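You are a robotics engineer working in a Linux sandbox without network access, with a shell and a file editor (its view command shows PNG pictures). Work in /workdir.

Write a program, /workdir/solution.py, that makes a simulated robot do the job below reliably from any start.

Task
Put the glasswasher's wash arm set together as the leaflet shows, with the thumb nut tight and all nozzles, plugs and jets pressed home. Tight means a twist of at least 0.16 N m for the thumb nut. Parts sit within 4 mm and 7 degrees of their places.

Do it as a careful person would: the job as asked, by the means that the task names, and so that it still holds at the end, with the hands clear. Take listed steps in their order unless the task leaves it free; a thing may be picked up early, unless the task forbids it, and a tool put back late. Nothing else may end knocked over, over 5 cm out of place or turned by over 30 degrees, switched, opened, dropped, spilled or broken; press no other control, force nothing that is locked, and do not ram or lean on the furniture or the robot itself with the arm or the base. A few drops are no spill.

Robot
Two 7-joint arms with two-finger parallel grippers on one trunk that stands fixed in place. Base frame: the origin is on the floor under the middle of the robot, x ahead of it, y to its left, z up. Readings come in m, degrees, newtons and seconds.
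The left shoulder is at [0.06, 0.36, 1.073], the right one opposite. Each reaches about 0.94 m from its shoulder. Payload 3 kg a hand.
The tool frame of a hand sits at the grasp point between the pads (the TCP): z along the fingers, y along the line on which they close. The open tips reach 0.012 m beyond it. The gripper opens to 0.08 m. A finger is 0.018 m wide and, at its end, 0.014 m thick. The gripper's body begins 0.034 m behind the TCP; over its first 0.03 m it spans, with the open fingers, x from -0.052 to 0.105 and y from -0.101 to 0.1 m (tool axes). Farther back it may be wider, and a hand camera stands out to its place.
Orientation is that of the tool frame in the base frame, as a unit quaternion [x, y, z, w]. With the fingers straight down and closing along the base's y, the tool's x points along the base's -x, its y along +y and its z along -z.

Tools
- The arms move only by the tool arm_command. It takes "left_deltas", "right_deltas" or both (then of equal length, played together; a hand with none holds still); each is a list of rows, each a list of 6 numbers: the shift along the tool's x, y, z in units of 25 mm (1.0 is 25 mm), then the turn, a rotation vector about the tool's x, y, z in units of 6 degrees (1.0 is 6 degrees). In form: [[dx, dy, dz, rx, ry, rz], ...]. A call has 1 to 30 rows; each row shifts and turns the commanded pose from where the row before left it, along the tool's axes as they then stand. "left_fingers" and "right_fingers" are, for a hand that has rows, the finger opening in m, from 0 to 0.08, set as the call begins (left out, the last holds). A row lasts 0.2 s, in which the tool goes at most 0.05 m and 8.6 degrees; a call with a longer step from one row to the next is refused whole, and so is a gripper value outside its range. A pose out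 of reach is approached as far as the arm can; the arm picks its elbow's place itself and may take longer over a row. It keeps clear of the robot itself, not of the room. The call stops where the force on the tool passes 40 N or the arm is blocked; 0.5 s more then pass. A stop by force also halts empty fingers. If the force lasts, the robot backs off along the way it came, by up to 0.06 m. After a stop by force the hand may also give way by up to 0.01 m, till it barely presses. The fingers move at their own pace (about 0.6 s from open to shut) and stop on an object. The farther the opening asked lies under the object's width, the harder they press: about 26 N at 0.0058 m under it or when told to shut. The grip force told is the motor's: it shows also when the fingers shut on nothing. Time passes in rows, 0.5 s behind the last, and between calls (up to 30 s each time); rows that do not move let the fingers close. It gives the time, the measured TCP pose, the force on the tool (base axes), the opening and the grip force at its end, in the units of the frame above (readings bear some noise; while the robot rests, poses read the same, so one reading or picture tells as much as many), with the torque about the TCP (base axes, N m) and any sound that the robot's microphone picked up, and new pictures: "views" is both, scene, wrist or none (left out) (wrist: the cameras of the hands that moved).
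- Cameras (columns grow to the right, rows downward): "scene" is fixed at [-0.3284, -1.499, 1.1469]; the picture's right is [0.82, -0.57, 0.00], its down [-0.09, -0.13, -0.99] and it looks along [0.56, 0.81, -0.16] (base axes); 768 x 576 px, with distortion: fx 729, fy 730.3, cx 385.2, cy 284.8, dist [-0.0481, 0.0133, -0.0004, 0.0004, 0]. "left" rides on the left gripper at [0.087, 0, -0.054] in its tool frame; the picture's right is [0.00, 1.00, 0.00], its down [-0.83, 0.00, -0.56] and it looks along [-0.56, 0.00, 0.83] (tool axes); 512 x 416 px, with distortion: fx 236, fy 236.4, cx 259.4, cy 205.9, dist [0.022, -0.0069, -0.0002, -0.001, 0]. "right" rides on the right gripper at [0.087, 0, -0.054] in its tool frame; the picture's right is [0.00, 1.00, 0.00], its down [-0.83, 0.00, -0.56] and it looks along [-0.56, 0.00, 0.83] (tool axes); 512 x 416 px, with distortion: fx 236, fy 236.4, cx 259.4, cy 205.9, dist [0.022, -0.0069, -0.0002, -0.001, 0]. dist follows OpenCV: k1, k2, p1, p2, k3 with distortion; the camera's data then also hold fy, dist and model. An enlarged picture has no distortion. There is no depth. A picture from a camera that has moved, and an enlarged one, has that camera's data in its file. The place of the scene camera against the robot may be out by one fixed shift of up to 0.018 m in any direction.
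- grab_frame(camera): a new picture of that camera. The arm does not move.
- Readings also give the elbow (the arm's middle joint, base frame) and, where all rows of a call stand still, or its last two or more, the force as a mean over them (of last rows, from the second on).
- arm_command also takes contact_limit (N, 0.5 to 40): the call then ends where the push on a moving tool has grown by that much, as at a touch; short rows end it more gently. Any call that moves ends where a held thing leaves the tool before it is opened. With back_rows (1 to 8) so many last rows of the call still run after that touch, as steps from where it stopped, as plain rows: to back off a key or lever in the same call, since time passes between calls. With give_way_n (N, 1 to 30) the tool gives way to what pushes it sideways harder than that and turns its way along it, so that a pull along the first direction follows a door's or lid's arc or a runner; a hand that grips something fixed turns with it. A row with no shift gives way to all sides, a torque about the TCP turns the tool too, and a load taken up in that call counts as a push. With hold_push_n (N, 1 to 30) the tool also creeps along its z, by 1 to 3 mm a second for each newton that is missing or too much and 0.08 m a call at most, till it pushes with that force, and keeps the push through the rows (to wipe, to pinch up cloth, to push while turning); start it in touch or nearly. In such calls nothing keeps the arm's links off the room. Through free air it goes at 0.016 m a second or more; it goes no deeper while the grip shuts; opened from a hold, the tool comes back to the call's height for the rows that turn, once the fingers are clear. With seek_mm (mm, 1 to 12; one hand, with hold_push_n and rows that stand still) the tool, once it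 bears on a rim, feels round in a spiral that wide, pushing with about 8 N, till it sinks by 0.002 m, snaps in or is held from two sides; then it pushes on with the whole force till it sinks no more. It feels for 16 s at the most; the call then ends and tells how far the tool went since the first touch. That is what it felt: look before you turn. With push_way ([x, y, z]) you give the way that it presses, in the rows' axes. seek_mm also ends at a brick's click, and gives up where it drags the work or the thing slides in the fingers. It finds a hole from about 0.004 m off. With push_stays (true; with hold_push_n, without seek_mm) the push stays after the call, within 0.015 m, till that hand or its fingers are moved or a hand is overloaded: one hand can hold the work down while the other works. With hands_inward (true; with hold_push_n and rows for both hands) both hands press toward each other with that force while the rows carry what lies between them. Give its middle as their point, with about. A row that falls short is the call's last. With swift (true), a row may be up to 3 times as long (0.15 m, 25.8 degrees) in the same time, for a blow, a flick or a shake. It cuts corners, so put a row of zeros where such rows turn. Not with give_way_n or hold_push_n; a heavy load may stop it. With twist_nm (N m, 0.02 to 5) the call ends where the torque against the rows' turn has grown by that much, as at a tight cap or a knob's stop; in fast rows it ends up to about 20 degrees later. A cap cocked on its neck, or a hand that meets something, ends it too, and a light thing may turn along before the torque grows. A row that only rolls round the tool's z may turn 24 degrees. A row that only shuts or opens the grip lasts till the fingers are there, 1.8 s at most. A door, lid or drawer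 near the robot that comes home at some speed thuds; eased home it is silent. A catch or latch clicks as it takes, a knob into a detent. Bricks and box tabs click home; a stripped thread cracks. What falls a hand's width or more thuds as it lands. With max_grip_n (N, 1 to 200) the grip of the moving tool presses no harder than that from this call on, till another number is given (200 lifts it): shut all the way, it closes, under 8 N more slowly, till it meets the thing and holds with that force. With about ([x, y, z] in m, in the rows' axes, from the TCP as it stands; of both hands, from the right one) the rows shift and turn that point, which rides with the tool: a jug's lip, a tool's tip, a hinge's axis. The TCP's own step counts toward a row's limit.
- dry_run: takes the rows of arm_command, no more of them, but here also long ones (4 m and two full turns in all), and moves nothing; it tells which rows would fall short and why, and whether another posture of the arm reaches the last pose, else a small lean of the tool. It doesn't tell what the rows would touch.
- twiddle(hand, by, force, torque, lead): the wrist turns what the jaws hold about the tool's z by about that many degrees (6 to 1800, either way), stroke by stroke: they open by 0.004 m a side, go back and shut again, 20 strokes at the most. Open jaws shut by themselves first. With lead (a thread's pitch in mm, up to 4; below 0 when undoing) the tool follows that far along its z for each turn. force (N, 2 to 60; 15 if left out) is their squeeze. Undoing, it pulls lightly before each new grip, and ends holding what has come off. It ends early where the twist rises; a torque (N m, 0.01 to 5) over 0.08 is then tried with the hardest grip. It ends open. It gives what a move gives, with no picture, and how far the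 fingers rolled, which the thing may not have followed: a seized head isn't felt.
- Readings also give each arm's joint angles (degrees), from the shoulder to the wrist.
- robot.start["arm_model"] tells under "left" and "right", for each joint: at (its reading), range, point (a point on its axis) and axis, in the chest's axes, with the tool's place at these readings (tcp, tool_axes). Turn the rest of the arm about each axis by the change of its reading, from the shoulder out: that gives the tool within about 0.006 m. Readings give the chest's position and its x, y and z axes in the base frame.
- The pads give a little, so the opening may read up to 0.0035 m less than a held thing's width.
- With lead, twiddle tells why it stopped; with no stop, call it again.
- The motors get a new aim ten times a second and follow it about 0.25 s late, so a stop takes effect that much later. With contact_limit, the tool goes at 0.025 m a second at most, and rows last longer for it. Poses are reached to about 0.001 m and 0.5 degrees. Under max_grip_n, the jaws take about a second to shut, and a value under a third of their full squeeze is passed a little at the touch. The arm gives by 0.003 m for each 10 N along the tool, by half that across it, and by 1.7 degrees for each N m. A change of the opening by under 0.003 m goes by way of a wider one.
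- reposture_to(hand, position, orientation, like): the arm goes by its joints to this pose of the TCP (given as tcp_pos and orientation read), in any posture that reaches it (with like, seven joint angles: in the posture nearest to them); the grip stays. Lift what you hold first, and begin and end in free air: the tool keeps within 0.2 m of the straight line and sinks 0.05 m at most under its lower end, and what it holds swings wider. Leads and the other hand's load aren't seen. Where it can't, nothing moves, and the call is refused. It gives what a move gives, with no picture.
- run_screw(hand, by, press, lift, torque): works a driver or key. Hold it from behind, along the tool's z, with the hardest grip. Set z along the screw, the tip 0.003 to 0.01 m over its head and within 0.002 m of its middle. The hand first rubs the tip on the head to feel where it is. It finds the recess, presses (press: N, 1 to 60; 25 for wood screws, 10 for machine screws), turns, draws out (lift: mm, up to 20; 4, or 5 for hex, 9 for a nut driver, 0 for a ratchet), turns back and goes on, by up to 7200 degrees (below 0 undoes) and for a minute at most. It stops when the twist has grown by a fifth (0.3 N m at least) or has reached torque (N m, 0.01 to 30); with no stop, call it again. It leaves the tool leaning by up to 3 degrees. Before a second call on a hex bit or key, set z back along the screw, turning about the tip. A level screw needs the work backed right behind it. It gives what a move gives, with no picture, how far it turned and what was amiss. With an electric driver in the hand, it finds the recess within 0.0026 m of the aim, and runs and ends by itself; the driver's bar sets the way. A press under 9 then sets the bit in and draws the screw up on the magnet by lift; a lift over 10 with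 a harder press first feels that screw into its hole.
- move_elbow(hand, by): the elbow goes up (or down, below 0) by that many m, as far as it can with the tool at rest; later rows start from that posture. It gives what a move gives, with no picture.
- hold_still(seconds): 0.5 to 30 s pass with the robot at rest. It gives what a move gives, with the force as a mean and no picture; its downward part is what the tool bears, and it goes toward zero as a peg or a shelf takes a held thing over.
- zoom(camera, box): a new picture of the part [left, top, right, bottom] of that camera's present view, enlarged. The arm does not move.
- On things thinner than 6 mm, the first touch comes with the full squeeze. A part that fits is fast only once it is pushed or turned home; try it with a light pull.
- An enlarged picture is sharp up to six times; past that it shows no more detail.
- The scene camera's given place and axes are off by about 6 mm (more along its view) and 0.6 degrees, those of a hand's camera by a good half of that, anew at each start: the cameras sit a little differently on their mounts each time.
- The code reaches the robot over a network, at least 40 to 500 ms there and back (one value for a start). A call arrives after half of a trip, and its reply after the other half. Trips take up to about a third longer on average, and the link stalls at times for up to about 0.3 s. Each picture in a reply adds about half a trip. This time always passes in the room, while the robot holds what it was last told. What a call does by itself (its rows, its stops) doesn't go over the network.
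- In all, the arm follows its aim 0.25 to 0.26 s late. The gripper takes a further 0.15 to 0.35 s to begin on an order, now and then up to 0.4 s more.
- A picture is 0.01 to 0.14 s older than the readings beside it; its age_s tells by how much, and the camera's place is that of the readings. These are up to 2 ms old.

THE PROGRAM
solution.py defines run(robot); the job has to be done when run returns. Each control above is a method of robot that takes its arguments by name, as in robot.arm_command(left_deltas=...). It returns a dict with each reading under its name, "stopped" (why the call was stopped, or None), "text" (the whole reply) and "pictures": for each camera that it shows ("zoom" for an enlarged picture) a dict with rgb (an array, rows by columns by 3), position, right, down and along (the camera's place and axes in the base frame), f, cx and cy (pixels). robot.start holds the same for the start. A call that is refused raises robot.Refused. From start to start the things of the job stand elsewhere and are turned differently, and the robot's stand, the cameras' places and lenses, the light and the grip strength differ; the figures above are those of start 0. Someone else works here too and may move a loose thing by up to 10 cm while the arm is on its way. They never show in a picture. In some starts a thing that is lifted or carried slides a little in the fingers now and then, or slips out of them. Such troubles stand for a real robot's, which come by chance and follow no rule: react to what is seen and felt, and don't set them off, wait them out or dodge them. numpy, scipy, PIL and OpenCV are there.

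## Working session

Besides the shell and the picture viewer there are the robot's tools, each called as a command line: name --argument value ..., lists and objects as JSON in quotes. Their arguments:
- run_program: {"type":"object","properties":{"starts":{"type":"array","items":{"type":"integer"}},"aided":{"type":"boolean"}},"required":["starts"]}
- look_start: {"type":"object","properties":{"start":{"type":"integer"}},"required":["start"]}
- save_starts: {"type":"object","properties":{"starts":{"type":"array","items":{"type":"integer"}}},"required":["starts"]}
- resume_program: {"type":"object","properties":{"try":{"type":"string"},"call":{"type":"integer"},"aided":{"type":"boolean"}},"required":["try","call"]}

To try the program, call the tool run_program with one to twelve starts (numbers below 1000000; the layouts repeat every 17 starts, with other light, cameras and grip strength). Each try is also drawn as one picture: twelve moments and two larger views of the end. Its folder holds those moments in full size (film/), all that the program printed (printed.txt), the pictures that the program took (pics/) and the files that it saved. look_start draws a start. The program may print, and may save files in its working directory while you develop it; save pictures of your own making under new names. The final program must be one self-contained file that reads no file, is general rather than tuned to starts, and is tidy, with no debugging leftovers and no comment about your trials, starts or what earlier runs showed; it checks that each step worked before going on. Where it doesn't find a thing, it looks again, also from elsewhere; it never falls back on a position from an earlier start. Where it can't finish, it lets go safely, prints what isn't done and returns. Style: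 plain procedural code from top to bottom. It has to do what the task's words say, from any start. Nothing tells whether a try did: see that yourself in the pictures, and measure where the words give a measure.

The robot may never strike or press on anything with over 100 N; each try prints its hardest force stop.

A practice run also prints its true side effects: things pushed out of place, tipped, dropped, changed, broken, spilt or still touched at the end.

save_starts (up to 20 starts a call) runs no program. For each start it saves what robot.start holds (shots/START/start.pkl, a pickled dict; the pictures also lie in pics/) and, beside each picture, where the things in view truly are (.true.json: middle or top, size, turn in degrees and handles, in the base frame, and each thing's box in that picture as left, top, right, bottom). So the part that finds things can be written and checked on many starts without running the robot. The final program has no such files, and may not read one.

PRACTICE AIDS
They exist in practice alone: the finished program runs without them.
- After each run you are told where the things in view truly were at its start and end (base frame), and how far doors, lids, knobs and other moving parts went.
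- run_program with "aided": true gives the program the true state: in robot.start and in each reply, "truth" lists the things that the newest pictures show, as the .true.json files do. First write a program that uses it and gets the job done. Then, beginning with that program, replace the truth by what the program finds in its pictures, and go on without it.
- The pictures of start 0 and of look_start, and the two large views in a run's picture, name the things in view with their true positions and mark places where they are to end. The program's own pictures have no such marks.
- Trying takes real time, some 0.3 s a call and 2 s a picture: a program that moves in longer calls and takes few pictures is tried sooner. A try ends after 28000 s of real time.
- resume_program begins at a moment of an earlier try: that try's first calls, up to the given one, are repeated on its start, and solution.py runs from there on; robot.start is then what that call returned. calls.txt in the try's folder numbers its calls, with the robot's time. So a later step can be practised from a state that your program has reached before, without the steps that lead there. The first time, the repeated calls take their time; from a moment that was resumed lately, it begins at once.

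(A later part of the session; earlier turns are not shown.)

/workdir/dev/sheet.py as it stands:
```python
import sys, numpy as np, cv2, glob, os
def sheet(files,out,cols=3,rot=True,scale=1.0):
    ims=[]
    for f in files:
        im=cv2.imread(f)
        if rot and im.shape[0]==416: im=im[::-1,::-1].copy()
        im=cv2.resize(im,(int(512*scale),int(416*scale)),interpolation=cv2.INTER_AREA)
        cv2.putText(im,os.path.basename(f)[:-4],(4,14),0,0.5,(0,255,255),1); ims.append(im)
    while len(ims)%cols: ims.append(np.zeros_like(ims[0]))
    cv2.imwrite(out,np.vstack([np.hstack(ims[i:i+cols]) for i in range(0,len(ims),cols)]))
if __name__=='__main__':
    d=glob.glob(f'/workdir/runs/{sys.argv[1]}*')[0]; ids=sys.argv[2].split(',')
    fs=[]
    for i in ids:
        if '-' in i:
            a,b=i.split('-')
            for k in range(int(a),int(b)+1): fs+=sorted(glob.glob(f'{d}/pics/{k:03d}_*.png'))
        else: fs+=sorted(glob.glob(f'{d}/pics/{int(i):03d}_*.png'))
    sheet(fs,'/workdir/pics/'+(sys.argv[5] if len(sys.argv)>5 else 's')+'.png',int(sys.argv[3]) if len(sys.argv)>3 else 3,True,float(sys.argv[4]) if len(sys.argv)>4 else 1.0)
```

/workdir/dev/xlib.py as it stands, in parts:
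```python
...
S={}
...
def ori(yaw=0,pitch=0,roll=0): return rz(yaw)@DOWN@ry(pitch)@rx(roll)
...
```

```bash
cd /workdir; cat > dev/cal1.py <<'EOF'
import pickle,numpy as np,cv2,sys,itertools,time
from scipy.spatial.transform import Rotation as Rot
from scipy.optimize import least_squares
def run(d,h,extra=False):
    log=[l for l in pickle.load(open(f'/workdir/runs/{d}/log.pkl','rb')) if l['hand']==h and l['tag']=='leaf']
    sift=cv2.SIFT_create(1500,enable_precise_upscale=True)
    V=[]
    for l in log:
        p=l['pic']; g=cv2.cvtColor(p['rgb'],cv2.COLOR_RGB2GRAY)
        k,de=sift.detectAndCompute(g,None)
        uv=np.array([x.pt for x in k]); C=np.array([p['right'],p['down'],p['along']]).T
        C=Rot.from_matrix(C).as_matrix()
        V.append(dict(uv=uv,de=de,C=C,c=p['position'],f=p['f'],pp=np.array([p['cx'],p['cy']])))
        R=Rot.from_quat(l['r'][h+'_orientation']).as_matrix()
        if extra: print('  mount',np.round(R.T@(p['position']-l['r'][h+'_tcp_pos'])*1000,2),np.round(Rot.from_matrix(R.T@C).as_rotvec(degrees=True),2),round(p['f'],1),p['age_s'])
    M=[]
    for i,j in itertools.combinations(range(len(V)),2):
        m=cv2.BFMatcher().knnMatch(V[i]['de'],V[j]['de'],k=2); m=[a for a,b in m if a.distance<0.8*b.distance]
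        if len(m)<12: continue
        a=V[i]['uv'][[x.queryIdx for x in m]]; b=V[j]['uv'][[x.trainIdx for x in m]]
        H,ok=cv2.findHomography(a,b,cv2.RANSAC,1.5); ok=ok.ravel()>0
        if ok.sum()>15: M.append((i,j,a[ok],b[ok]))
    def res(x):
        out=[]; dR=Rot.from_rotvec(x[3:6]).as_matrix(); n=x[6:9]; s=1+(x[9] if len(x)>9 else 0)
        for i,j,a,b in M:
            A,B=V[i],V[j]
            ca=A['c']+A['C']@x[:3]; cb=B['c']+B['C']@x[:3]
            d=np.c_[(a-A['pp'])/A['f']/s,np.ones(len(a))]@(A['C']@dR).T
            X=ca+d*((1-n@ca)/(d@n))[:,None]
            v=(X-cb)@(B['C']@dR)
            out.append((v[:,:2]/v[:,2:]*B['f']*s+B['pp']-b).ravel())
        return np.concatenate(out)
    for k in(9,10):
        x0=np.zeros(k); x0[6:9]=np.array([-0.87,0,0.5])/(-0.87*0.82+0.5*0.84)
        r=least_squares(res,x0,loss='soft_l1',f_scale=0.3,x_scale='jac')
        n=r.x[6:9]
        print(d,h,[len(m[2]) for m in M],'dt',np.round(r.x[:3]*1000,2),'dr',np.round(np.degrees(r.x[3:6]),3),'n',np.round(n/np.linalg.norm(n),3),round(1/np.linalg.norm(n),4),'f',np.round(r.x[9:],5),'med',np.round(np.median(abs(r.fun)),3))
for s in(0,1,2):
    for h in('left','right'): run(f'004_start{s}',h,s==0 and h=='left')
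EOF
python3 dev/cal1.py; ls runs/004_start0/pics | grep png | tr '\n' ' '; python3 - <<'EOF'
import sys,glob; sys.path.insert(0,'/workdir/dev')
from sheet import sheet
a=sorted(glob.glob('/workdir/runs/004_start0/pics/*zoom.png')); b=sorted(glob.glob('/workdir/runs/004_start1/pics/*zoom.png')); c=sorted(glob.glob('/workdir/runs/004_start2/pics/*zoom.png'))
sheet(a[-3:]+a[5:7]+[b[7],b[-1],c[7],c[-1]],'/workdir/pics/s.png')
EOF
```

```text
  mount [ 87.12  -0.49 -53.96] [-26.89 -26.85  87.01] 551.2 0.033
  mount [ 86.54  -0.1  -54.16] [-26.89 -26.94  86.99] 542.2 0.04
  mount [ 86.75  -0.57 -53.86] [-26.86 -26.85  87.05] 542.2 0.031
  mount [ 86.98  -0.58 -53.77] [-26.86 -26.83  87.05] 542.1 0.043
  mount [ 86.69  -0.42 -53.95] [-26.82 -26.81  87.07] 551.2 0.031
004_start0 left [175, 211, 190, 223, 317, 310, 181, 354, 186, 192] dt [ 0.11  0.37 27.31] dr [ 0.002  0.018 -0.73 ] n [ 0.865  0.002 -0.501] 0.3346 f [] med 0.271
004_start0 left [175, 211, 190, 223, 317, 310, 181, 354, 186, 192] dt [ 0.11  0.38 29.61] dr [ 0.016  0.01  -0.714] n [ 0.866  0.002 -0.501] 0.3348 f [-0.00549] med 0.269
004_start0 right [123, 158, 160, 212, 75, 75, 140, 270, 136, 131] dt [-5.6   2.32 -1.  ] dr [-0.087  0.328 -0.25 ] n [ 0.866  0.002 -0.499] 0.3382 f [] med 0.192
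004_start0 right [123, 158, 160, 212, 75, 75, 140, 270, 136, 131] dt [-5.55  2.29 -1.49] dr [-0.095  0.317 -0.231] n [ 0.866  0.002 -0.499] 0.3382 f [0.00202] med 0.194
004_start1 left [95, 191, 173, 212, 39, 86, 103, 162, 119, 111] dt [-0.73 -2.06 -0.93] dr [-0.071 -0.013  0.325] n [ 0.866  0.001 -0.5  ] 0.2505 f [] med 0.254
004_start1 left [95, 191, 173, 212, 39, 86, 103, 162, 119, 111] dt [-0.74 -2.08 -1.16] dr [-0.074 -0.012  0.322] n [ 0.866  0.001 -0.5  ] 0.2505 f [0.00074] med 0.254
004_start1 right [100, 204, 203, 117, 107, 113, 83, 287, 108, 109] dt [ -2.54  -1.52 -13.73] dr [ 0.183  0.361 -0.346] n [ 0.866  0.001 -0.5  ] 0.2514 f [] med 0.181
004_start1 right [100, 204, 203, 117, 107, 113, 83, 287, 108, 109] dt [ -2.56  -1.49 -13.43] dr [ 0.187  0.367 -0.347] n [ 0.866  0.002 -0.5  ] 0.2513 f [-0.00115] med 0.182
004_start2 left [110, 158, 143, 189, 61, 59, 123, 256, 101, 101] dt [-0.64 -5.15  8.88] dr [0.372 0.014 0.054] n [ 0.865 -0.    -0.502] 0.3332 f [] med 0.221
004_start2 left [110, 158, 143, 189, 61, 59, 123, 256, 101, 101] dt [-0.63 -5.12  9.14] dr [0.381 0.013 0.053] n [ 0.865 -0.    -0.502] 0.3333 f [-0.00145] med 0.221
004_start2 right [278, 441, 440, 376, 243, 243, 278, 572, 332, 327] dt [-0.55  2.41 -7.63] dr [-0.046  0.294 -0.245] n [ 0.865  0.002 -0.501] 0.3356 f [] med 0.226
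004_start2 right [278, 441, 440, 376, 243, 243, 278, 572, 332, 327] dt [-0.57  2.48 -6.82] dr [-0.03   0.302 -0.26 ] n [ 0.866  0.002 -0.501] 0.3358 f [-0.00244] med 0.227
000_left.png 000_right.png 000_scene.png 005_zoom.png 008_zoom.png 012_zoom.png 015_zoom.png 019_zoom.png 022_zoom.png 023_zoom.png 027_zoom.png 030_zoom.png 034_zoom.png 037_zoom.png 041_zoom.png 044_zoom.png 045_zoom.png 049_zoom.png 051_zoom.png 054_zoom.png 
```

View /workdir/pics/s.png

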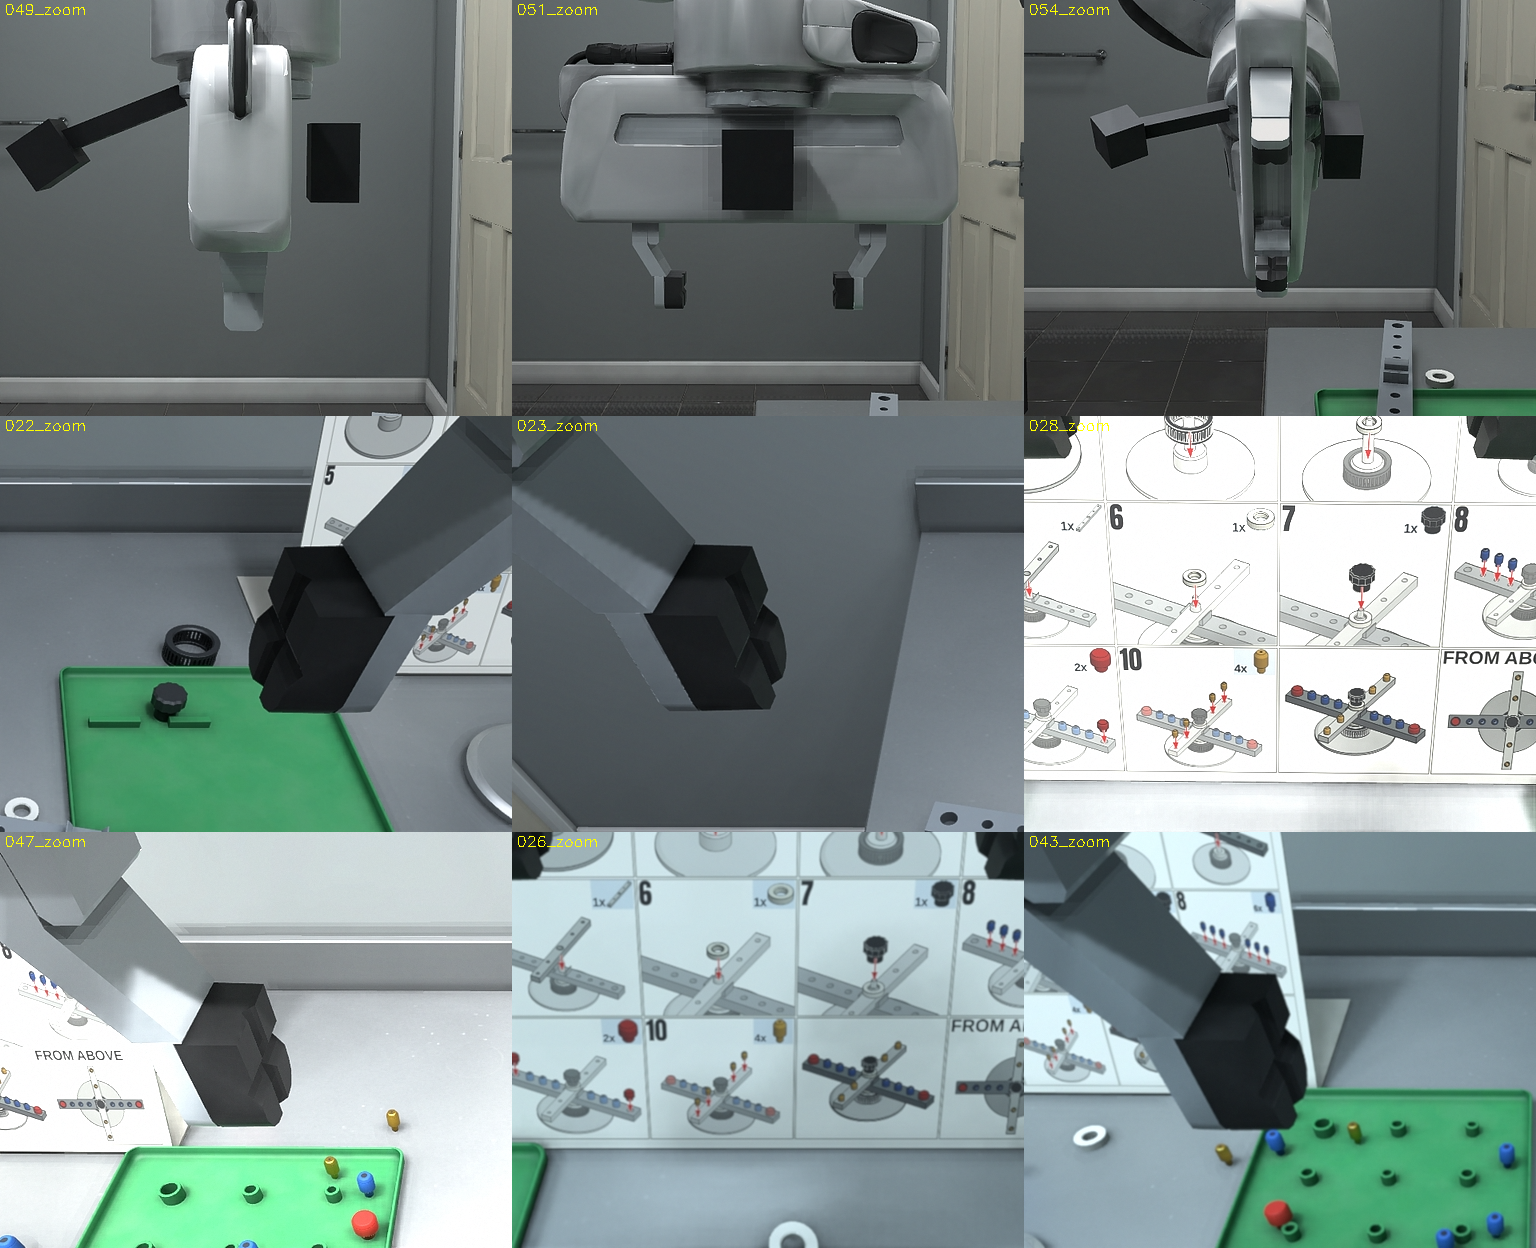

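```bash
cd /workdir
cat > dev/design.py <<'EOF'
import numpy as np
from scipy.spatial.transform import Rotation as Rot
from xlib import ori
rng=np.random.default_rng(1)
t=np.array([0.087,0,-0.054]); C0=np.array([[0,1,0],[-.829,0,-.559],[-.559,0,.829]]).T
up=np.array([0.5,0,0.866]); n=np.array([0.866,0,-0.5])
G=np.array([a*np.array([0,1.,0])+b*up for a in(-.09,0,.09) for b in(-.07,0,.07)])
def reach(p,R):
    w=p-0.207*R[:,2]-np.array([0.06,0.36,1.073]); a=w@R[:,2]
    return np.hypot(a,np.linalg.norm(w-a*R[:,2])-0.088)
def sk(v): return np.array([[0,-v[2],v[1]],[v[2],0,-v[0]],[-v[1],v[0],0]])
cands=[]
while len(cands)<3000:
    d=np.round([rng.uniform(-.42,-.15),rng.uniform(-.1,.3),rng.uniform(.06,.25)],2)
    a=np.round(np.array([rng.uniform(-70,40),rng.uniform(-35,35),rng.uniform(-25,25)])/5)*5
    R=ori(*a)
    if max(reach(np.array(L)+d,R) for L in([0.88,-0.06,0.84],[0.7,0.13,0.84]))>0.69: continue
    if min(reach(np.array(L)+d,R) for L in([0.88,-0.06,0.84],[0.7,0.13,0.84]))<0.3: continue
    c=d+R@t; C=R@C0; v=(G-c)@C; uv=v[:,:2]/v[:,2:]*236
    if c[2]<0.08 or (v[:,2]<0.1).any() or abs(uv[:,0]).max()>235 or abs(uv[:,1]).max()>190: continue
    hid=((uv[:,1]>60)&(abs(uv[:,0])>85)).mean()
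    if hid>0.12: continue
    if (-c/np.linalg.norm(c))@n<0.8: continue
    J=[]
    for g,vv in zip(G,v):
        P=np.array([[1,0,-vv[0]/vv[2]],[0,1,-vv[1]/vv[2]]])/vv[2]
        gg=g.copy()
        J.append(np.hstack([-P,P@sk(vv),P@C.T,-P@C.T@sk(g),(P@C.T@g)[:,None]]))
    J=np.vstack(J); Jc=J[:,:6]
    Sg=np.eye(len(J))*(1.2e-4)**2+Jc@np.diag([1e-4**2]*3+[2e-4**2]*3)@Jc.T
    cands.append((d,a,J.T@np.linalg.solve(Sg,J)))
def score(ids):
    H=sum(cands[i][2] for i in ids)+np.diag([1/.005**2]*3+[1/.007**2]*3+[1]*7); S=np.linalg.inv(H)[:6,:6]
    v=C0.T@(np.array([0,0,0.03])-t); A=np.hstack([np.eye(3),-sk(v)])
    return np.sqrt(np.diag(C0@A@S@A.T@C0.T))*1000
for k in(5,6):
    ids=list(rng.integers(0,len(cands),k))
    for it in range(3):
        for j in range(k): ids[j]=min(range(len(cands)),key=lambda i:(score(ids[:j]+[i]+ids[j+1:])**2).sum())
    print(k,score(ids)); [print('  ',cands[i][0],cands[i][1]) for i in ids]
EOF
cd dev; time python3 design.py
```

```text
5 [0.09030328 0.08478883 0.11859159]
   [-0.23  0.06  0.19] [-35. -30.  25.]
   [-0.24  0.11  0.25] [-60.  25. -25.]
   [-0.2   0.23  0.24] [40. -5. 20.]
   [-0.17  0.15  0.24] [-25. -35. -25.]
   [-0.16  0.18  0.19] [35. 30. 25.]
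6 [0.08091493 0.07465205 0.10504396]
   [-0.16 -0.05  0.12] [-55. -20. -25.]
   [-0.23  0.06  0.19] [-35. -30.  25.]
   [-0.22  0.25  0.22] [40. 35. 20.]
   [-0.24  0.11  0.25] [-60.  25. -25.]
   [-0.22  0.05  0.12] [ 30. -35.   0.]
   [-0.23  0.06  0.19] [-35. -30.  25.]
real	0m18.939s
user	0m18.703s
sys	0m0.228s
```

```bash
mkdir -p /workdir/src; cd /workdir; python3 - <<'EOF'
import json,glob
s=set()
for f in glob.glob('shots/*/pics/*.true.json'):
    for t in json.load(open(f))['things']: s.add((t['name'],tuple(t['size'])))
print(sorted(s))
EOF
cat > src/10_base.py <<'EOF'
"""Puts the glasswasher's wash arm set together.

Lengths are metres and angles degrees. A pose is a 4 x 4 matrix in the base frame.
"""
import itertools

import cv2
import numpy as np
from scipy.optimize import least_squares
from scipy.spatial.transform import Rotation

MM = 0.001
HANDS = ("left", "right")
SIDE = {"left": 1, "right": -1}
OTHER = {"left": "right", "right": "left"}
UP = np.array([0.0, 0.0, 1.0])
FINGERS_DOWN = np.diag([-1.0, 1.0, -1.0])

# What is known of the robot and of the bench. run() fills both.
rig = {}
bench = {}


class Trouble(Exception):
    """A step did not work."""


# ---------------------------------------------------------------- geometry

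def unit(v):
    v = np.asarray(v, float)
    return v / max(np.linalg.norm(v), 1e-12)


def turn(axis, degrees):
    return Rotation.from_rotvec(unit(axis) * np.radians(degrees)).as_matrix()


def turn_between(a, b):
    """The least rotation that takes direction a to direction b."""
    axis = np.cross(a, b)
    if np.linalg.norm(axis) < 1e-9:
        axis = np.cross(a, [0.6, 0.64, 0.48])
    return turn(axis, angle_between(a, b))


def angle_between(a, b):
    return np.degrees(np.arccos(np.clip(unit(a) @ unit(b), -1, 1)))


def rotation_vector(rotation):
    return Rotation.from_matrix(rotation).as_rotvec(degrees=True)


def wrap(angle, period=360):
    return (angle + period / 2) % period - period / 2


def bearing(v):
    return np.degrees(np.arctan2(v[1], v[0]))


def level(yaw):
    """The level unit vector with this bearing."""
    return turn(UP, yaw)[:, 0]


def pose(position=(0, 0, 0), rotation=np.eye(3)):
    result = np.eye(4)
    result[:3, :3] = rotation
    result[:3, 3] = position
    return result


def inverse(p):
    return pose(-p[:3, :3].T @ p[:3, 3], p[:3, :3].T)


def apply(p, points):
    return np.asarray(points, float) @ p[:3, :3].T + p[:3, 3]


def shifted(p, by):
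    return pose(p[:3, 3] + by, p[:3, :3])


def distance(a, b):
    return np.linalg.norm(a[:3, 3] - b[:3, 3])


def hand_rotation(yaw=0, pitch=0, roll=0):
    """Fingers down. Yaw is the way the camera faces, and pitch lifts its gaze."""
    return turn(UP, yaw) @ FINGERS_DOWN @ turn([0, 1, 0], -pitch) @ turn([1, 0, 0], roll)


EOF
cat > src/20_motion.py <<'EOF'
# ---------------------------------------------------------------- moving the arms

def call(control, **arguments):
    reply = getattr(rig["robot"], control)(**arguments)
    if control != "dry_run" and "left_tcp_pos" in reply:
        rig["reading"] = reply
    return reply


def tcp(hand):
    reading = rig["reading"]
    return pose(reading[hand + "_tcp_pos"], Rotation.from_quat(reading[hand + "_orientation"]).as_matrix())


def opening(hand):
    return rig["reading"][hand + "_grip_width"]


def force(hand):
    return np.array(rig["reading"][hand + "_ft_force"])


def shoulder(hand):
    return np.array(rig["reading"]["chest position"]) + [0.06, 0.36 * SIDE[hand], 0]


def stretch(hand, goal):
    """How far the wrist is from the shoulder at this pose. The arm is straight at 0.72 m."""
    wrist = goal[:3, 3] - 0.207 * goal[:3, 2] - shoulder(hand)
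    along = wrist @ goal[:3, 2]
    return np.hypot(along, np.linalg.norm(wrist - along * goal[:3, 2]) - 0.088)


def heading(hand, goal):
    """The hand's yaw, counted through the range of its last joint."""
    quaternion = Rotation.from_matrix(goal[:3, :3] @ FINGERS_DOWN).as_quat()
    middle = bearing(goal[:3, 3] - shoulder(hand)) - 45 * SIDE[hand]
    return middle + wrap(np.degrees(2 * np.arctan2(quaternion[2], quaternion[3])) - middle)


def line(hand, start, goal, pace=0.04, swing=8.0):
    """Poses along the straight way from start to goal, turning the way the wrist can."""
    yaws = [heading(hand, p) for p in (start, goal)]
    leans = [rotation_vector(turn(UP, -yaw) @ p[:3, :3] @ FINGERS_DOWN) for yaw, p in zip(yaws, (start, goal))]
    angle = np.hypot(yaws[1] - yaws[0], np.linalg.norm(leans[1] - leans[0]))
    count = int(np.ceil(max(distance(start, goal) / pace, angle / swing, 1)))
    poses = []
    for share in np.arange(1, count + 1) / count:
        lean = Rotation.from_rotvec(leans[0] + share * (leans[1] - leans[0]), degrees=True).as_matrix()
        rotation = turn(UP, yaws[0] + share * (yaws[1] - yaws[0])) @ lean @ FINGERS_DOWN
        poses.append(pose(start[:3, 3] + share * (goal[:3, 3] - start[:3, 3]), rotation))
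    return poses


def path(hand, start, goals, pace=0.04, swing=8.0):
    poses = [start]
    for goal in goals:
        poses += line(hand, poses[-1], goal, pace, swing)
    return poses


def rows_of(poses):
    steps = [inverse(a) @ b for a, b in zip(poses, poses[1:])]
    return [[*map(float, s[:3, 3] / 0.025), *map(float, rotation_vector(s[:3, :3]) / 6)] for s in steps]


def move(hand, *goals, pace=0.04, swing=8.0, rest=0, fingers=None, **options):
    """Moves the hand in straight lines through the goals. Returns why it stopped early, or None."""
    poses = path(hand, rig["aim"][hand], goals, pace, swing)
    rows = rows_of(poses + [poses[-1]] * rest)
    if fingers is not None:
        options[hand + "_fingers"] = float(np.clip(fingers, 0, 0.08))
    stopped = None
    while rows and not stopped:
        reply = call("arm_command", **{hand + "_deltas": rows[:30]}, **options)
        stopped = reply["stopped"] or ("out of reach" if "out of reach" in reply["text"] else None)
        rows = rows[30:]
    strayed = distance(tcp(hand), poses[-1]) > 6 * MM
    rig["aim"][hand] = tcp(hand) if stopped or strayed or "hold_push_n" in options else poses[-1]
    return stopped


def settle(hand, goal, within=0.3 * MM, tries=4):
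    """Nudges the hand until it reads this pose. Friction leaves it a millimetre off otherwise."""
    for _ in range(tries):
        error = inverse(tcp(hand)) @ goal
        if np.linalg.norm(error[:3, 3]) < within and np.linalg.norm(rotation_vector(error[:3, :3])) < 0.4:
            return
        rig["aim"][hand] = tcp(hand)
        move(hand, goal, rest=1)


def set_fingers(hand, width, **options):
    move(hand, rig["aim"][hand], fingers=width, **options)
    return opening(hand)


EOF
cat > src/30_camera.py <<'EOF'
# ---------------------------------------------------------------- cameras

def given_pose(picture):
    axes = np.column_stack([picture["right"], picture["down"], picture["along"]])
    return pose(picture["position"], Rotation.from_matrix(axes).as_matrix())


def view_of(hand, picture):
    """A picture with its camera's corrected pose and the pose of the hand that took it."""
    given = given_pose(picture)
    rgb = np.ascontiguousarray(picture["rgb"])
    f, middle = picture["f"], np.array([picture["cx"], picture["cy"]])
    if "dist" in picture:
        lens = np.array([[f, 0, middle[0]], [0, picture["fy"], middle[1]], [0, 0, 1]])
        plain = np.array([[f, 0, middle[0]], [0, f, middle[1]], [0, 0, 1]])
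        rgb = cv2.undistort(rgb, lens, np.array(picture["dist"], float), None, plain)
    return {"hand": hand, "rgb": rgb, "f": f, "middle": middle, "given": given, "opening": opening(hand),
            "camera": given @ rig["correction"][hand], "tool": given @ inverse(rig["mount"][hand])}


def camera_at(hand, tool):
    return tool @ rig["mount"][hand] @ rig["correction"][hand]


def project(view, points):
    local = apply(inverse(view["camera"]), points)
    return local[..., :2] / np.maximum(local[..., 2:], 0.01) * view["f"] + view["middle"]


def rays(view, pixels):
    flat = (np.asarray(pixels, float) - view["middle"]) / view["f"]
    return np.concatenate([flat, np.ones_like(flat[..., :1])], axis=-1) @ view["camera"][:3, :3].T


def at_height(view, pixels, z):
    origin, ray = view["camera"][:3, 3], rays(view, pixels)
    return origin + ray * ((z - origin[2]) / np.minimum(ray[..., 2:], -1e-3))


def look(hand, points, margin=0.01):
    """An enlarged picture that takes in these points and a margin round them."""
    lens = rig["lens"][hand]
    size = np.array(lens["rgb"].shape[1::-1], float)
    local = apply(inverse(camera_at(hand, tcp(hand))), np.reshape(points, (-1, 3)))
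    depth = np.maximum(local[:, 2:], 0.03)
    pixels = local[:, :2] / depth * lens["f"] + [lens["cx"], lens["cy"]]
    spare = margin / depth * lens["f"]
    low = np.clip((pixels - spare).min(axis=0), 0, size)
    high = np.clip((pixels + spare).max(axis=0), 0, size)
    half = size * np.clip(((high - low) / size).max(), 1 / 6, 1) / 2
    middle = np.clip((low + high) / 2, half, size - half)
    box = [int(round(v)) for v in (*(middle - half), *(middle + half))]
    return view_of(hand, call("zoom", camera=hand, box=box)["pictures"]["zoom"])


def look_wide(hand):
    return view_of(hand, call("grab_frame", camera=hand)["pictures"][hand])


def begin(robot):
    rig.clear()
    bench.clear()
    rig.update(robot=robot, reading=robot.start, correction={hand: np.eye(4) for hand in HANDS})
    rig["aim"] = {hand: tcp(hand) for hand in HANDS}
    rig["lens"] = {hand: call("grab_frame", camera=hand)["pictures"][hand] for hand in HANDS}
    rig["mount"] = {hand: inverse(tcp(hand)) @ given_pose(rig["lens"][hand]) for hand in HANDS}


EOF
cat > dev/devlog.py <<'EOF'
# ---- dev logging
import pickle as _pk, time as _tm
_LOG=open('log.txt','w'); _KEEP=[]
def dbg(*a):
    print(*[np.round(x,4).tolist() if isinstance(x,np.ndarray) else round(float(x),4) if isinstance(x,(float,np.floating)) else x for x in a],file=_LOG,flush=True)
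_call=call; _N=[0]
def call(control,**a):
    r=_call(control,**a); _N[0]+=1
    if control in('zoom','grab_frame'):
        dbg(f'  #{_N[0]} {control} {a}'); return r
    extra=[l for l in r['text'].split('\n') if not l.startswith(('left_','right_','chest','time_s','left joints','right joints'))]
    hs=[h for h in HANDS if h+'_deltas' in a or a.get('hand')==h] or HANDS
    o={k:(len(v) if k.endswith('deltas') else round(v,4) if isinstance(v,float) else v) for k,v in a.items()}
    s=f"  #{_N[0]} t={r.get('time_s')} {control} {o} "
    if control!='dry_run':
      for h in hs: s+=f"| {h[0]} p{r[h+'_tcp_pos']} F{r[h+'_ft_force']} T{r[h+'_torque']} w{r[h+'_grip_width']} g{r[h+'_finger_force']} q{[round(x) for x in r[h+'_joint angles']]}"
    dbg(s, r.get('stopped') or '', *extra)
    return r
def keep(tag,v,**k): _KEEP.append(dict(tag=tag,view=v,n=_N[0],**k))
def dump(): _pk.dump(dict(keep=_KEEP,rig={k:v for k,v in rig.items() if k not in('robot',)},bench=bench,truth=rig['robot'].start.get('truth')),open('log.pkl','wb'))
EOF
cat > dev/e3.py <<'EOF'
VIEWS=[((-0.23,0.06,0.19),(-35,30,20)),((-0.24,0.11,0.25),(-60,-25,-20)),((-0.2,0.23,0.24),(40,5,20)),((-0.17,0.15,0.24),(-25,35,-20)),((-0.16,0.18,0.19),(35,-30,20)),((-0.22,0.05,0.12),(30,35,0))]
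def aim_at(hand,X,dist,yaw,elev):
    m=rig['mount'][hand]; a=m[:3,2]; base=np.degrees(np.arctan2(-a[0],a[2]))
    R=hand_rotation(yaw,(90-elev)-base)
    return pose(np.array(X)-R@a*dist-R@m[:3,3],R)
def run(robot):
    begin(robot)
    T={}
    for t in robot.start['truth']: T.setdefault(t['name'],[]).append(np.array(t['centre']))
    hub=T['spindle hub'][0]
    xs={0:(0.86,-0.06),2:(0.83,0.02),1:(0.73,0.1)}
    key=0 if abs(hub[0]-0.661)<.002 else 2 if abs(hub[0]-0.548)<.002 else 1
    X=np.array([*xs[key],0.84])
    move('right',pose([0.35,-0.45,1.1],hand_rotation()))
    for h in HANDS:
        sg=SIDE[h]
        for d,(y,p,r) in VIEWS:
            g=pose(X+np.array(d)*[1,sg,1],hand_rotation(y*sg,p,r*sg))
            move(h,g,rest=2)
            keep('leaf',look(h,[X+[0.03*a,0.09*b,0.055*a] for a in(-1,1) for b in(-1,1)],0.01),tcp=tcp(h))
        g=pose([0.35,0.45*sg,1.1],hand_rotation())
        move(h,g,rest=2)
        keep('fing',view_of(h,call('zoom',camera=h,box=[110,260,220,350])['pictures']['zoom']),tcp=tcp(h))
        keep('fing',view_of(h,call('zoom',camera=h,box=[300,260,410,350])['pictures']['zoom']),tcp=tcp(h))
    for h,X in(('left',[0.5,0.2,0.9]),('right',[0.6,-0.1,0.9])):
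        g=pose(X,hand_rotation(-30))
        move(h,g)
        def err(): e=tcp(h)[:3,3]-g[:3,3]; dbg('ERR',np.round(e*1000,1),np.round(rotation_vector(g[:3,:3].T@tcp(h)[:3,:3]),2))
        err()
        for i in range(2): call('hold_still',seconds=0.5); err()
        for i in range(4):
            rig['aim'][h]=tcp(h); move(h,g,rest=1); err()
        for i in range(3):
            g=shifted(g,[0,0,-0.008]); move(h,g,pace=0.004); err()
        move(h,pose([0.35,0.45*SIDE[h],1.1],hand_rotation()))
    if key==0:
      for h,name,i,size,dist in [('left','spindle hub',0,0.085,0.25),('left','intake strainer',0,0.04,0.25),('left','thumb nut',0,0.025,0.2),('left','bearing ring',1,0.02,0.2),('left','wash arm',0,0.13,0.25),('left','rinse arm',0,0.11,0.22),('right','wash nozzle',0,.017,.17),('right','flushing plug',1,.017,.17),('right','rinse jet',0,.017,.17)]:
        X=T[name][i]
        if name=='wash nozzle': move('left',pose([0.35,0.45,1.1],hand_rotation()))
        for yaw,el in [(-15*SIDE[h],65 if X[0]<0.7 else 50),(15*SIDE[h] if 'strainer' not in name else -40,32)]:
            g=aim_at(h,X,dist,yaw,el); move(h,g,rest=2)
            keep(name,look(h,[X],size))
            if name=='spindle hub': keep(name,look(h,[X+[0,0,0.03]],0.02)); keep(name,look(h,[X+[0,0,-0.02]],0.025))
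            if 'arm' in name:
                keep(name,look(h,[X],0.025)); keep(name,look(h,[X+[0.017*(name[0]=='w'),0.1,0]],0.035))
    dump()
EOF
cat src/10* src/20* src/30* dev/devlog.py dev/e3.py > solution.py
```

```text
[('bearing ring', (0.03, 0.029, 0.008)), ('flushing plug', (0.022, 0.022, 0.023)), ('intake strainer', (0.058, 0.058, 0.02)), ('rinse arm', (0.244, 0.022, 0.014)), ('rinse jet', (0.012, 0.012, 0.023)), ('spindle hub', (0.156, 0.156, 0.094)), ('thumb nut', (0.034, 0.034, 0.028)), ('wash arm', (0.292, 0.032, 0.027)), ('wash nozzle', (0.015, 0.015, 0.025))]
```

run_program --starts '[0,1,2]' --aided true

```text
start 0: the program ran to its end; ended at 170 s after 104 calls; force stops 0; side effects: none; picture: runs/005_start0/film.png
truly, at the start (base frame, m): spindle hub middle [0.661, -0.055, 0.787], turned 34.0 degrees; intake strainer middle [0.855, 0.247, 0.75], turned 2.0 degrees; bearing ring middle [0.626, 0.432, 0.744], turned -178.0 degrees; bearing ring middle [0.474, 0.189, 0.744], turned 14.0 degrees; wash arm middle [0.571, 0.384, 0.767], turned -100.0 degrees; rinse arm middle [0.522, -0.036, 0.747], turned -89.0 degrees; thumb nut middle [0.754, 0.288, 0.758], turned 165.0 degrees; wash nozzle middle [0.6, -0.196, 0.752], turned -45.0 degrees; wash nozzle middle [0.548, -0.371, 0.756], turned 87.0 degrees; wash nozzle middle [0.565, -0.405, 0.756], turned -89.0 degrees; wash nozzle middle [0.875, -0.356, 0.752], turned 99.0 degrees; wash nozzle middle [0.511, -0.428, 0.756], turned -43.0 degrees; wash nozzle middle [0.718, -0.371, 0.756], turned -43.0 degrees; flushing plug middle [0.693, -0.206, 0.751], turned -31.0 degrees; flushing plug middle [0.499, -0.188, 0.751], turned -36.0 degrees; rinse jet middle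 [0.727, -0.435, 0.755], turned 135.0 degrees
truly, at the end (base frame, m): spindle hub middle [0.661, -0.055, 0.787], turned 34.0 degrees; intake strainer middle [0.855, 0.247, 0.75], turned 2.0 degrees; bearing ring middle [0.626, 0.432, 0.744], turned -178.0 degrees; bearing ring middle [0.474, 0.189, 0.744], turned 14.0 degrees; wash arm middle [0.571, 0.384, 0.767], turned -100.0 degrees; rinse arm middle [0.522, -0.036, 0.747], turned -89.0 degrees; thumb nut middle [0.754, 0.288, 0.758], turned 165.0 degrees; wash nozzle middle [0.6, -0.196, 0.752], turned -45.0 degrees; wash nozzle middle [0.548, -0.371, 0.756], turned 87.0 degrees; wash nozzle middle [0.565, -0.405, 0.756], turned -89.0 degrees; wash nozzle middle [0.875, -0.356, 0.752], turned 99.0 degrees; wash nozzle middle [0.511, -0.428, 0.756], turned -43.0 degrees; wash nozzle middle [0.718, -0.371, 0.756], turned -43.0 degrees; flushing plug middle [0.693, -0.206, 0.751], turned -31.0 degrees; flushing plug middle [0.499, -0.188, 0.751], turned -36.0 degrees; rinse jet middle [0.727, -0.435, 0.755], turned 135.0 degrees

start 1: the program ran to its end; ended at 104 s after 55 calls; force stops 0; side effects: none; picture: runs/005_start1/film.png
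truly, at the start (base frame, m): spindle hub middle [0.571, 0.126, 0.787], turned -45.0 degrees; intake strainer middle [0.422, 0.349, 0.754], turned 0.0 degrees; bearing ring middle [0.426, 0.206, 0.744], turned 8.0 degrees; bearing ring middle [0.364, 0.24, 0.744], turned 158.0 degrees; wash arm middle [0.555, 0.49, 0.765], turned 0.0 degrees; rinse arm middle [0.555, 0.417, 0.759], turned 0.0 degrees; thumb nut middle [0.575, 0.284, 0.758], turned 28.0 degrees; wash nozzle middle [0.564, -0.301, 0.756], turned -144.0 degrees; wash nozzle middle [0.582, -0.226, 0.756], turned 17.0 degrees; wash nozzle middle [0.504, -0.234, 0.756], turned 38.0 degrees; wash nozzle middle [0.589, -0.017, 0.752], turned 22.0 degrees; wash nozzle middle [0.513, -0.169, 0.756], turned 83.0 degrees; wash nozzle middle [0.664, -0.312, 0.756], turned 61.0 degrees; flushing plug middle [0.774, -0.165, 0.751], turned -158.0 degrees; flushing plug middle [0.615, -0.318, 0.755], turned 56.0 degrees; rinse jet middle [0.366, 0.187, 0.751], turned -138.0 degrees
truly, at the end (base frame, m): spindle hub middle [0.571, 0.126, 0.787], turned -45.0 degrees; intake strainer middle [0.422, 0.349, 0.754], turned 0.0 degrees; bearing ring middle [0.426, 0.206, 0.744], turned 8.0 degrees; bearing ring middle [0.364, 0.24, 0.744], turned 158.0 degrees; wash arm middle [0.555, 0.49, 0.765], turned 0.0 degrees; rinse arm middle [0.555, 0.417, 0.759], turned 0.0 degrees; thumb nut middle [0.575, 0.284, 0.758], turned 28.0 degrees; wash nozzle middle [0.564, -0.301, 0.756], turned -144.0 degrees; wash nozzle middle [0.582, -0.226, 0.756], turned 17.0 degrees; wash nozzle middle [0.504, -0.234, 0.756], turned 38.0 degrees; wash nozzle middle [0.589, -0.017, 0.752], turned 22.0 degrees; wash nozzle middle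 [0.513, -0.169, 0.756], turned 83.0 degrees; wash nozzle middle [0.664, -0.312, 0.756], turned 61.0 degrees; flushing plug middle [0.774, -0.165, 0.751], turned -158.0 degrees; flushing plug middle [0.615, -0.318, 0.755], turned 56.0 degrees; rinse jet middle [0.366, 0.187, 0.751], turned -138.0 degrees

start 2: the program ran to its end; ended at 83 s after 55 calls; force stops 0; side effects: none; picture: runs/005_start2/film.png
truly, at the start (base frame, m): spindle hub middle [0.548, 0.037, 0.787], turned 73.0 degrees; intake strainer middle [0.674, 0.219, 0.754], turned 147.0 degrees; bearing ring middle [0.749, 0.004, 0.744], turned 26.0 degrees; bearing ring middle [0.464, 0.232, 0.744], turned -127.0 degrees; wash arm middle [0.628, 0.485, 0.753], turned 177.0 degrees; rinse arm middle [0.568, 0.332, 0.758], turned -173.0 degrees; thumb nut middle [0.702, 0.133, 0.754], turned -10.0 degrees; wash nozzle middle [0.622, -0.41, 0.756], turned 94.0 degrees; wash nozzle middle [0.699, 0.066, 0.752], turned 47.0 degrees; wash nozzle middle [0.556, -0.197, 0.756], turned 88.0 degrees; wash nozzle middle [0.603, -0.368, 0.756], turned 137.0 degrees; wash nozzle middle [0.711, -0.417, 0.756], turned -115.0 degrees; wash nozzle middle [0.727, -0.193, 0.756], turned 10.0 degrees; flushing plug middle [0.509, -0.326, 0.755], turned 0.0 degrees; flushing plug middle [0.632, -0.219, 0.756], turned -110.0 degrees; rinse jet middle [0.778, -0.189, 0.755], turned -30.0 degrees
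truly, at the end (base frame, m): spindle hub middle [0.548, 0.037, 0.787], turned 73.0 degrees; intake strainer middle [0.674, 0.219, 0.754], turned 147.0 degrees; bearing ring middle [0.749, 0.004, 0.744], turned 26.0 degrees; bearing ring middle [0.464, 0.232, 0.744], turned -127.0 degrees; wash arm middle [0.628, 0.485, 0.753], turned 177.0 degrees; rinse arm middle [0.568, 0.332, 0.758], turned -173.0 degrees; thumb nut middle [0.702, 0.133, 0.754], turned -10.0 degrees; wash nozzle middle [0.622, -0.41, 0.756], turned 94.0 degrees; wash nozzle middle [0.699, 0.066, 0.752], turned 47.0 degrees; wash nozzle middle [0.556, -0.197, 0.756], turned 88.0 degrees; wash nozzle middle [0.603, -0.368, 0.756], turned 137.0 degrees; wash nozzle middle [0.711, -0.417, 0.756], turned -115.0 degrees; wash nozzle middle [0.727, -0.193, 0.756], turned 10.0 degrees; flushing plug middle [0.509, -0.326, 0.755], turned 0.0 degrees; flushing plug middle [0.632, -0.219, 0.756], turned -110.0 degrees; rinse jet middle [0.778, -0.189, 0.755], turned -30.0 degrees
```

```bash
cd /workdir; for s in 0 1 2; do grep -h "reach" runs/005_start$s/log.txt | cut -c1-330; grep ERR runs/005_start$s/log.txt | tr '\n' ' '; echo; done
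```

```text
ERR [-1.2, 0.2, -1.3] [0.03, 0.11, -0.2] ERR [-1.4, 0.3, -1.4] [0.0, 0.0, -0.2] ERR [-1.4, 0.3, -1.4] [0.0, 0.0, -0.2] ERR [0.4, -0.5, 0.3] [-0.11, 0.03, 0.27] ERR [0.1, -0.3, -0.2] [0.0, 0.0, -0.2] ERR [0.4, 0.1, -0.2] [0.0, 0.0, -0.2] ERR [0.4, 0.1, -0.2] [0.0, 0.0, 0.27] ERR [0.1, 0.0, 0.7] [0.03, 0.11, 0.27] ERR [0.3, 0.1, 1.2] [0.0, 0.0, 0.27] ERR [0.7, 1.0, 1.7] [0.0, 0.0, 0.27] ERR [1.5, -1.5, -2.2] [0.06, 0.22, 0.27] ERR [1.4, -1.3, -1.9] [-0.19, 0.17, 0.13] ERR [1.4, -1.4, -1.9] [-0.19, 0.17, 0.13] ERR [0.1, 0.2, 0.3] [0.27, -0.31, 0.13] ERR [-0.2, 0.6, 0.4] [-0.11, 0.03, -0.34] ERR [-0.7, 0.1, 0.2] [-0.22, 0.06, 0.16] ERR [0.1, -0.7, 0.1] [0.25, 0.05, 0.27] ERR [0.6, -0.9, -0.4] [0.25, 0.05, 0.27] ERR [0.3, 0.4, -0.4] [0.25, 0.05, 0.27] ERR [-0.2, -0.2, 0.6] [0.25, 0.05, 0.27] 
ERR [0.6, 0.2, 2.2] [-0.14, -0.08, 0.13] ERR [0.6, 1.3, 2.0] [-0.14, -0.08, 0.13] ERR [0.6, 1.3, 2.0] [-0.14, -0.08, 0.13] ERR [-0.5, -1.1, -0.3] [0.09, 0.33, -0.45] ERR [0.5, -1.2, -0.5] [-0.14, -0.08, 0.13] ERR [-0.5, 0.4, -0.6] [0.16, -0.28, 0.13] ERR [0.4, 0.3, 0.5] [-0.22, 0.06, 0.16] ERR [-0.1, 0.0, -0.8] [-0.22, 0.06, 0.13] ERR [0.2, 0.2, -0.2] [-0.14, -0.08, 0.16] ERR [0.0, 0.3, 0.0] [-0.22, 0.06, 0.13] ERR [1.0, -1.0, 0.2] [0.28, 0.16, 0.13] ERR [0.8, -0.4, 0.1] [0.03, 0.11, -0.09] ERR [0.8, -0.3, 0.1] [0.03, 0.11, -0.09] ERR [0.2, -0.1, -0.2] [0.03, 0.11, -0.09] ERR [0.2, -0.1, -0.2] [0.03, 0.11, -0.09] ERR [-0.1, 0.7, 0.1] [-0.34, -0.38, 0.38] ERR [0.1, -0.4, -0.1] [0.03, 0.11, -0.09] ERR [-0.8, -1.3, -0.8] [0.03, 0.11, -0.09] ERR [-1.0, -0.2, -0.5] [0.03, 0.11, -0.09] ERR [-0.7, -0.5, -0.7] [0.03, 0.11, -0.09] 
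ERR [0.5, 1.0, 1.6] [0.11, -0.03, -0.09] ERR [1.3, 0.1, 1.7] [0.08, -0.14, -0.2] ERR [1.3, 0.0, 1.7] [0.08, -0.14, -0.2] ERR [-0.3, 0.1, 0.1] [0.09, 0.33, 0.27] ERR [-0.5, -0.1, -1.0] [-0.45, -0.35, -0.2] ERR [0.3, -0.4, 0.1] [0.08, -0.14, -0.2] ERR [-0.5, 0.2, 0.1] [0.09, 0.33, 0.27] ERR [-0.5, 0.3, -0.8] [0.09, 0.33, 0.27] ERR [-1.6, 0.2, -1.6] [0.09, 0.33, 0.27] ERR [-1.6, 0.3, -0.8] [0.09, 0.33, 0.38] ERR [1.5, -1.2, -0.7] [0.03, 0.11, -0.34] ERR [1.3, -1.5, 0.2] [0.03, 0.11, -0.34] ERR [1.3, -1.5, 0.2] [0.03, 0.11, -0.34] ERR [-0.7, 0.0, -0.8] [0.03, 0.11, 0.16] ERR [0.0, 0.8, 0.0] [0.03, 0.11, 0.16] ERR [-0.6, 0.0, 0.0] [0.13, -0.39, 0.27] ERR [0.1, 0.7, 0.1] [0.03, 0.11, -0.34] ERR [0.3, 0.5, 0.5] [0.03, 0.11, -0.34] ERR [0.1, 0.1, 0.3] [0.14, 0.08, -0.34] ERR [0.6, 1.0, 0.4] [0.03, 0.11, -0.2] 
```

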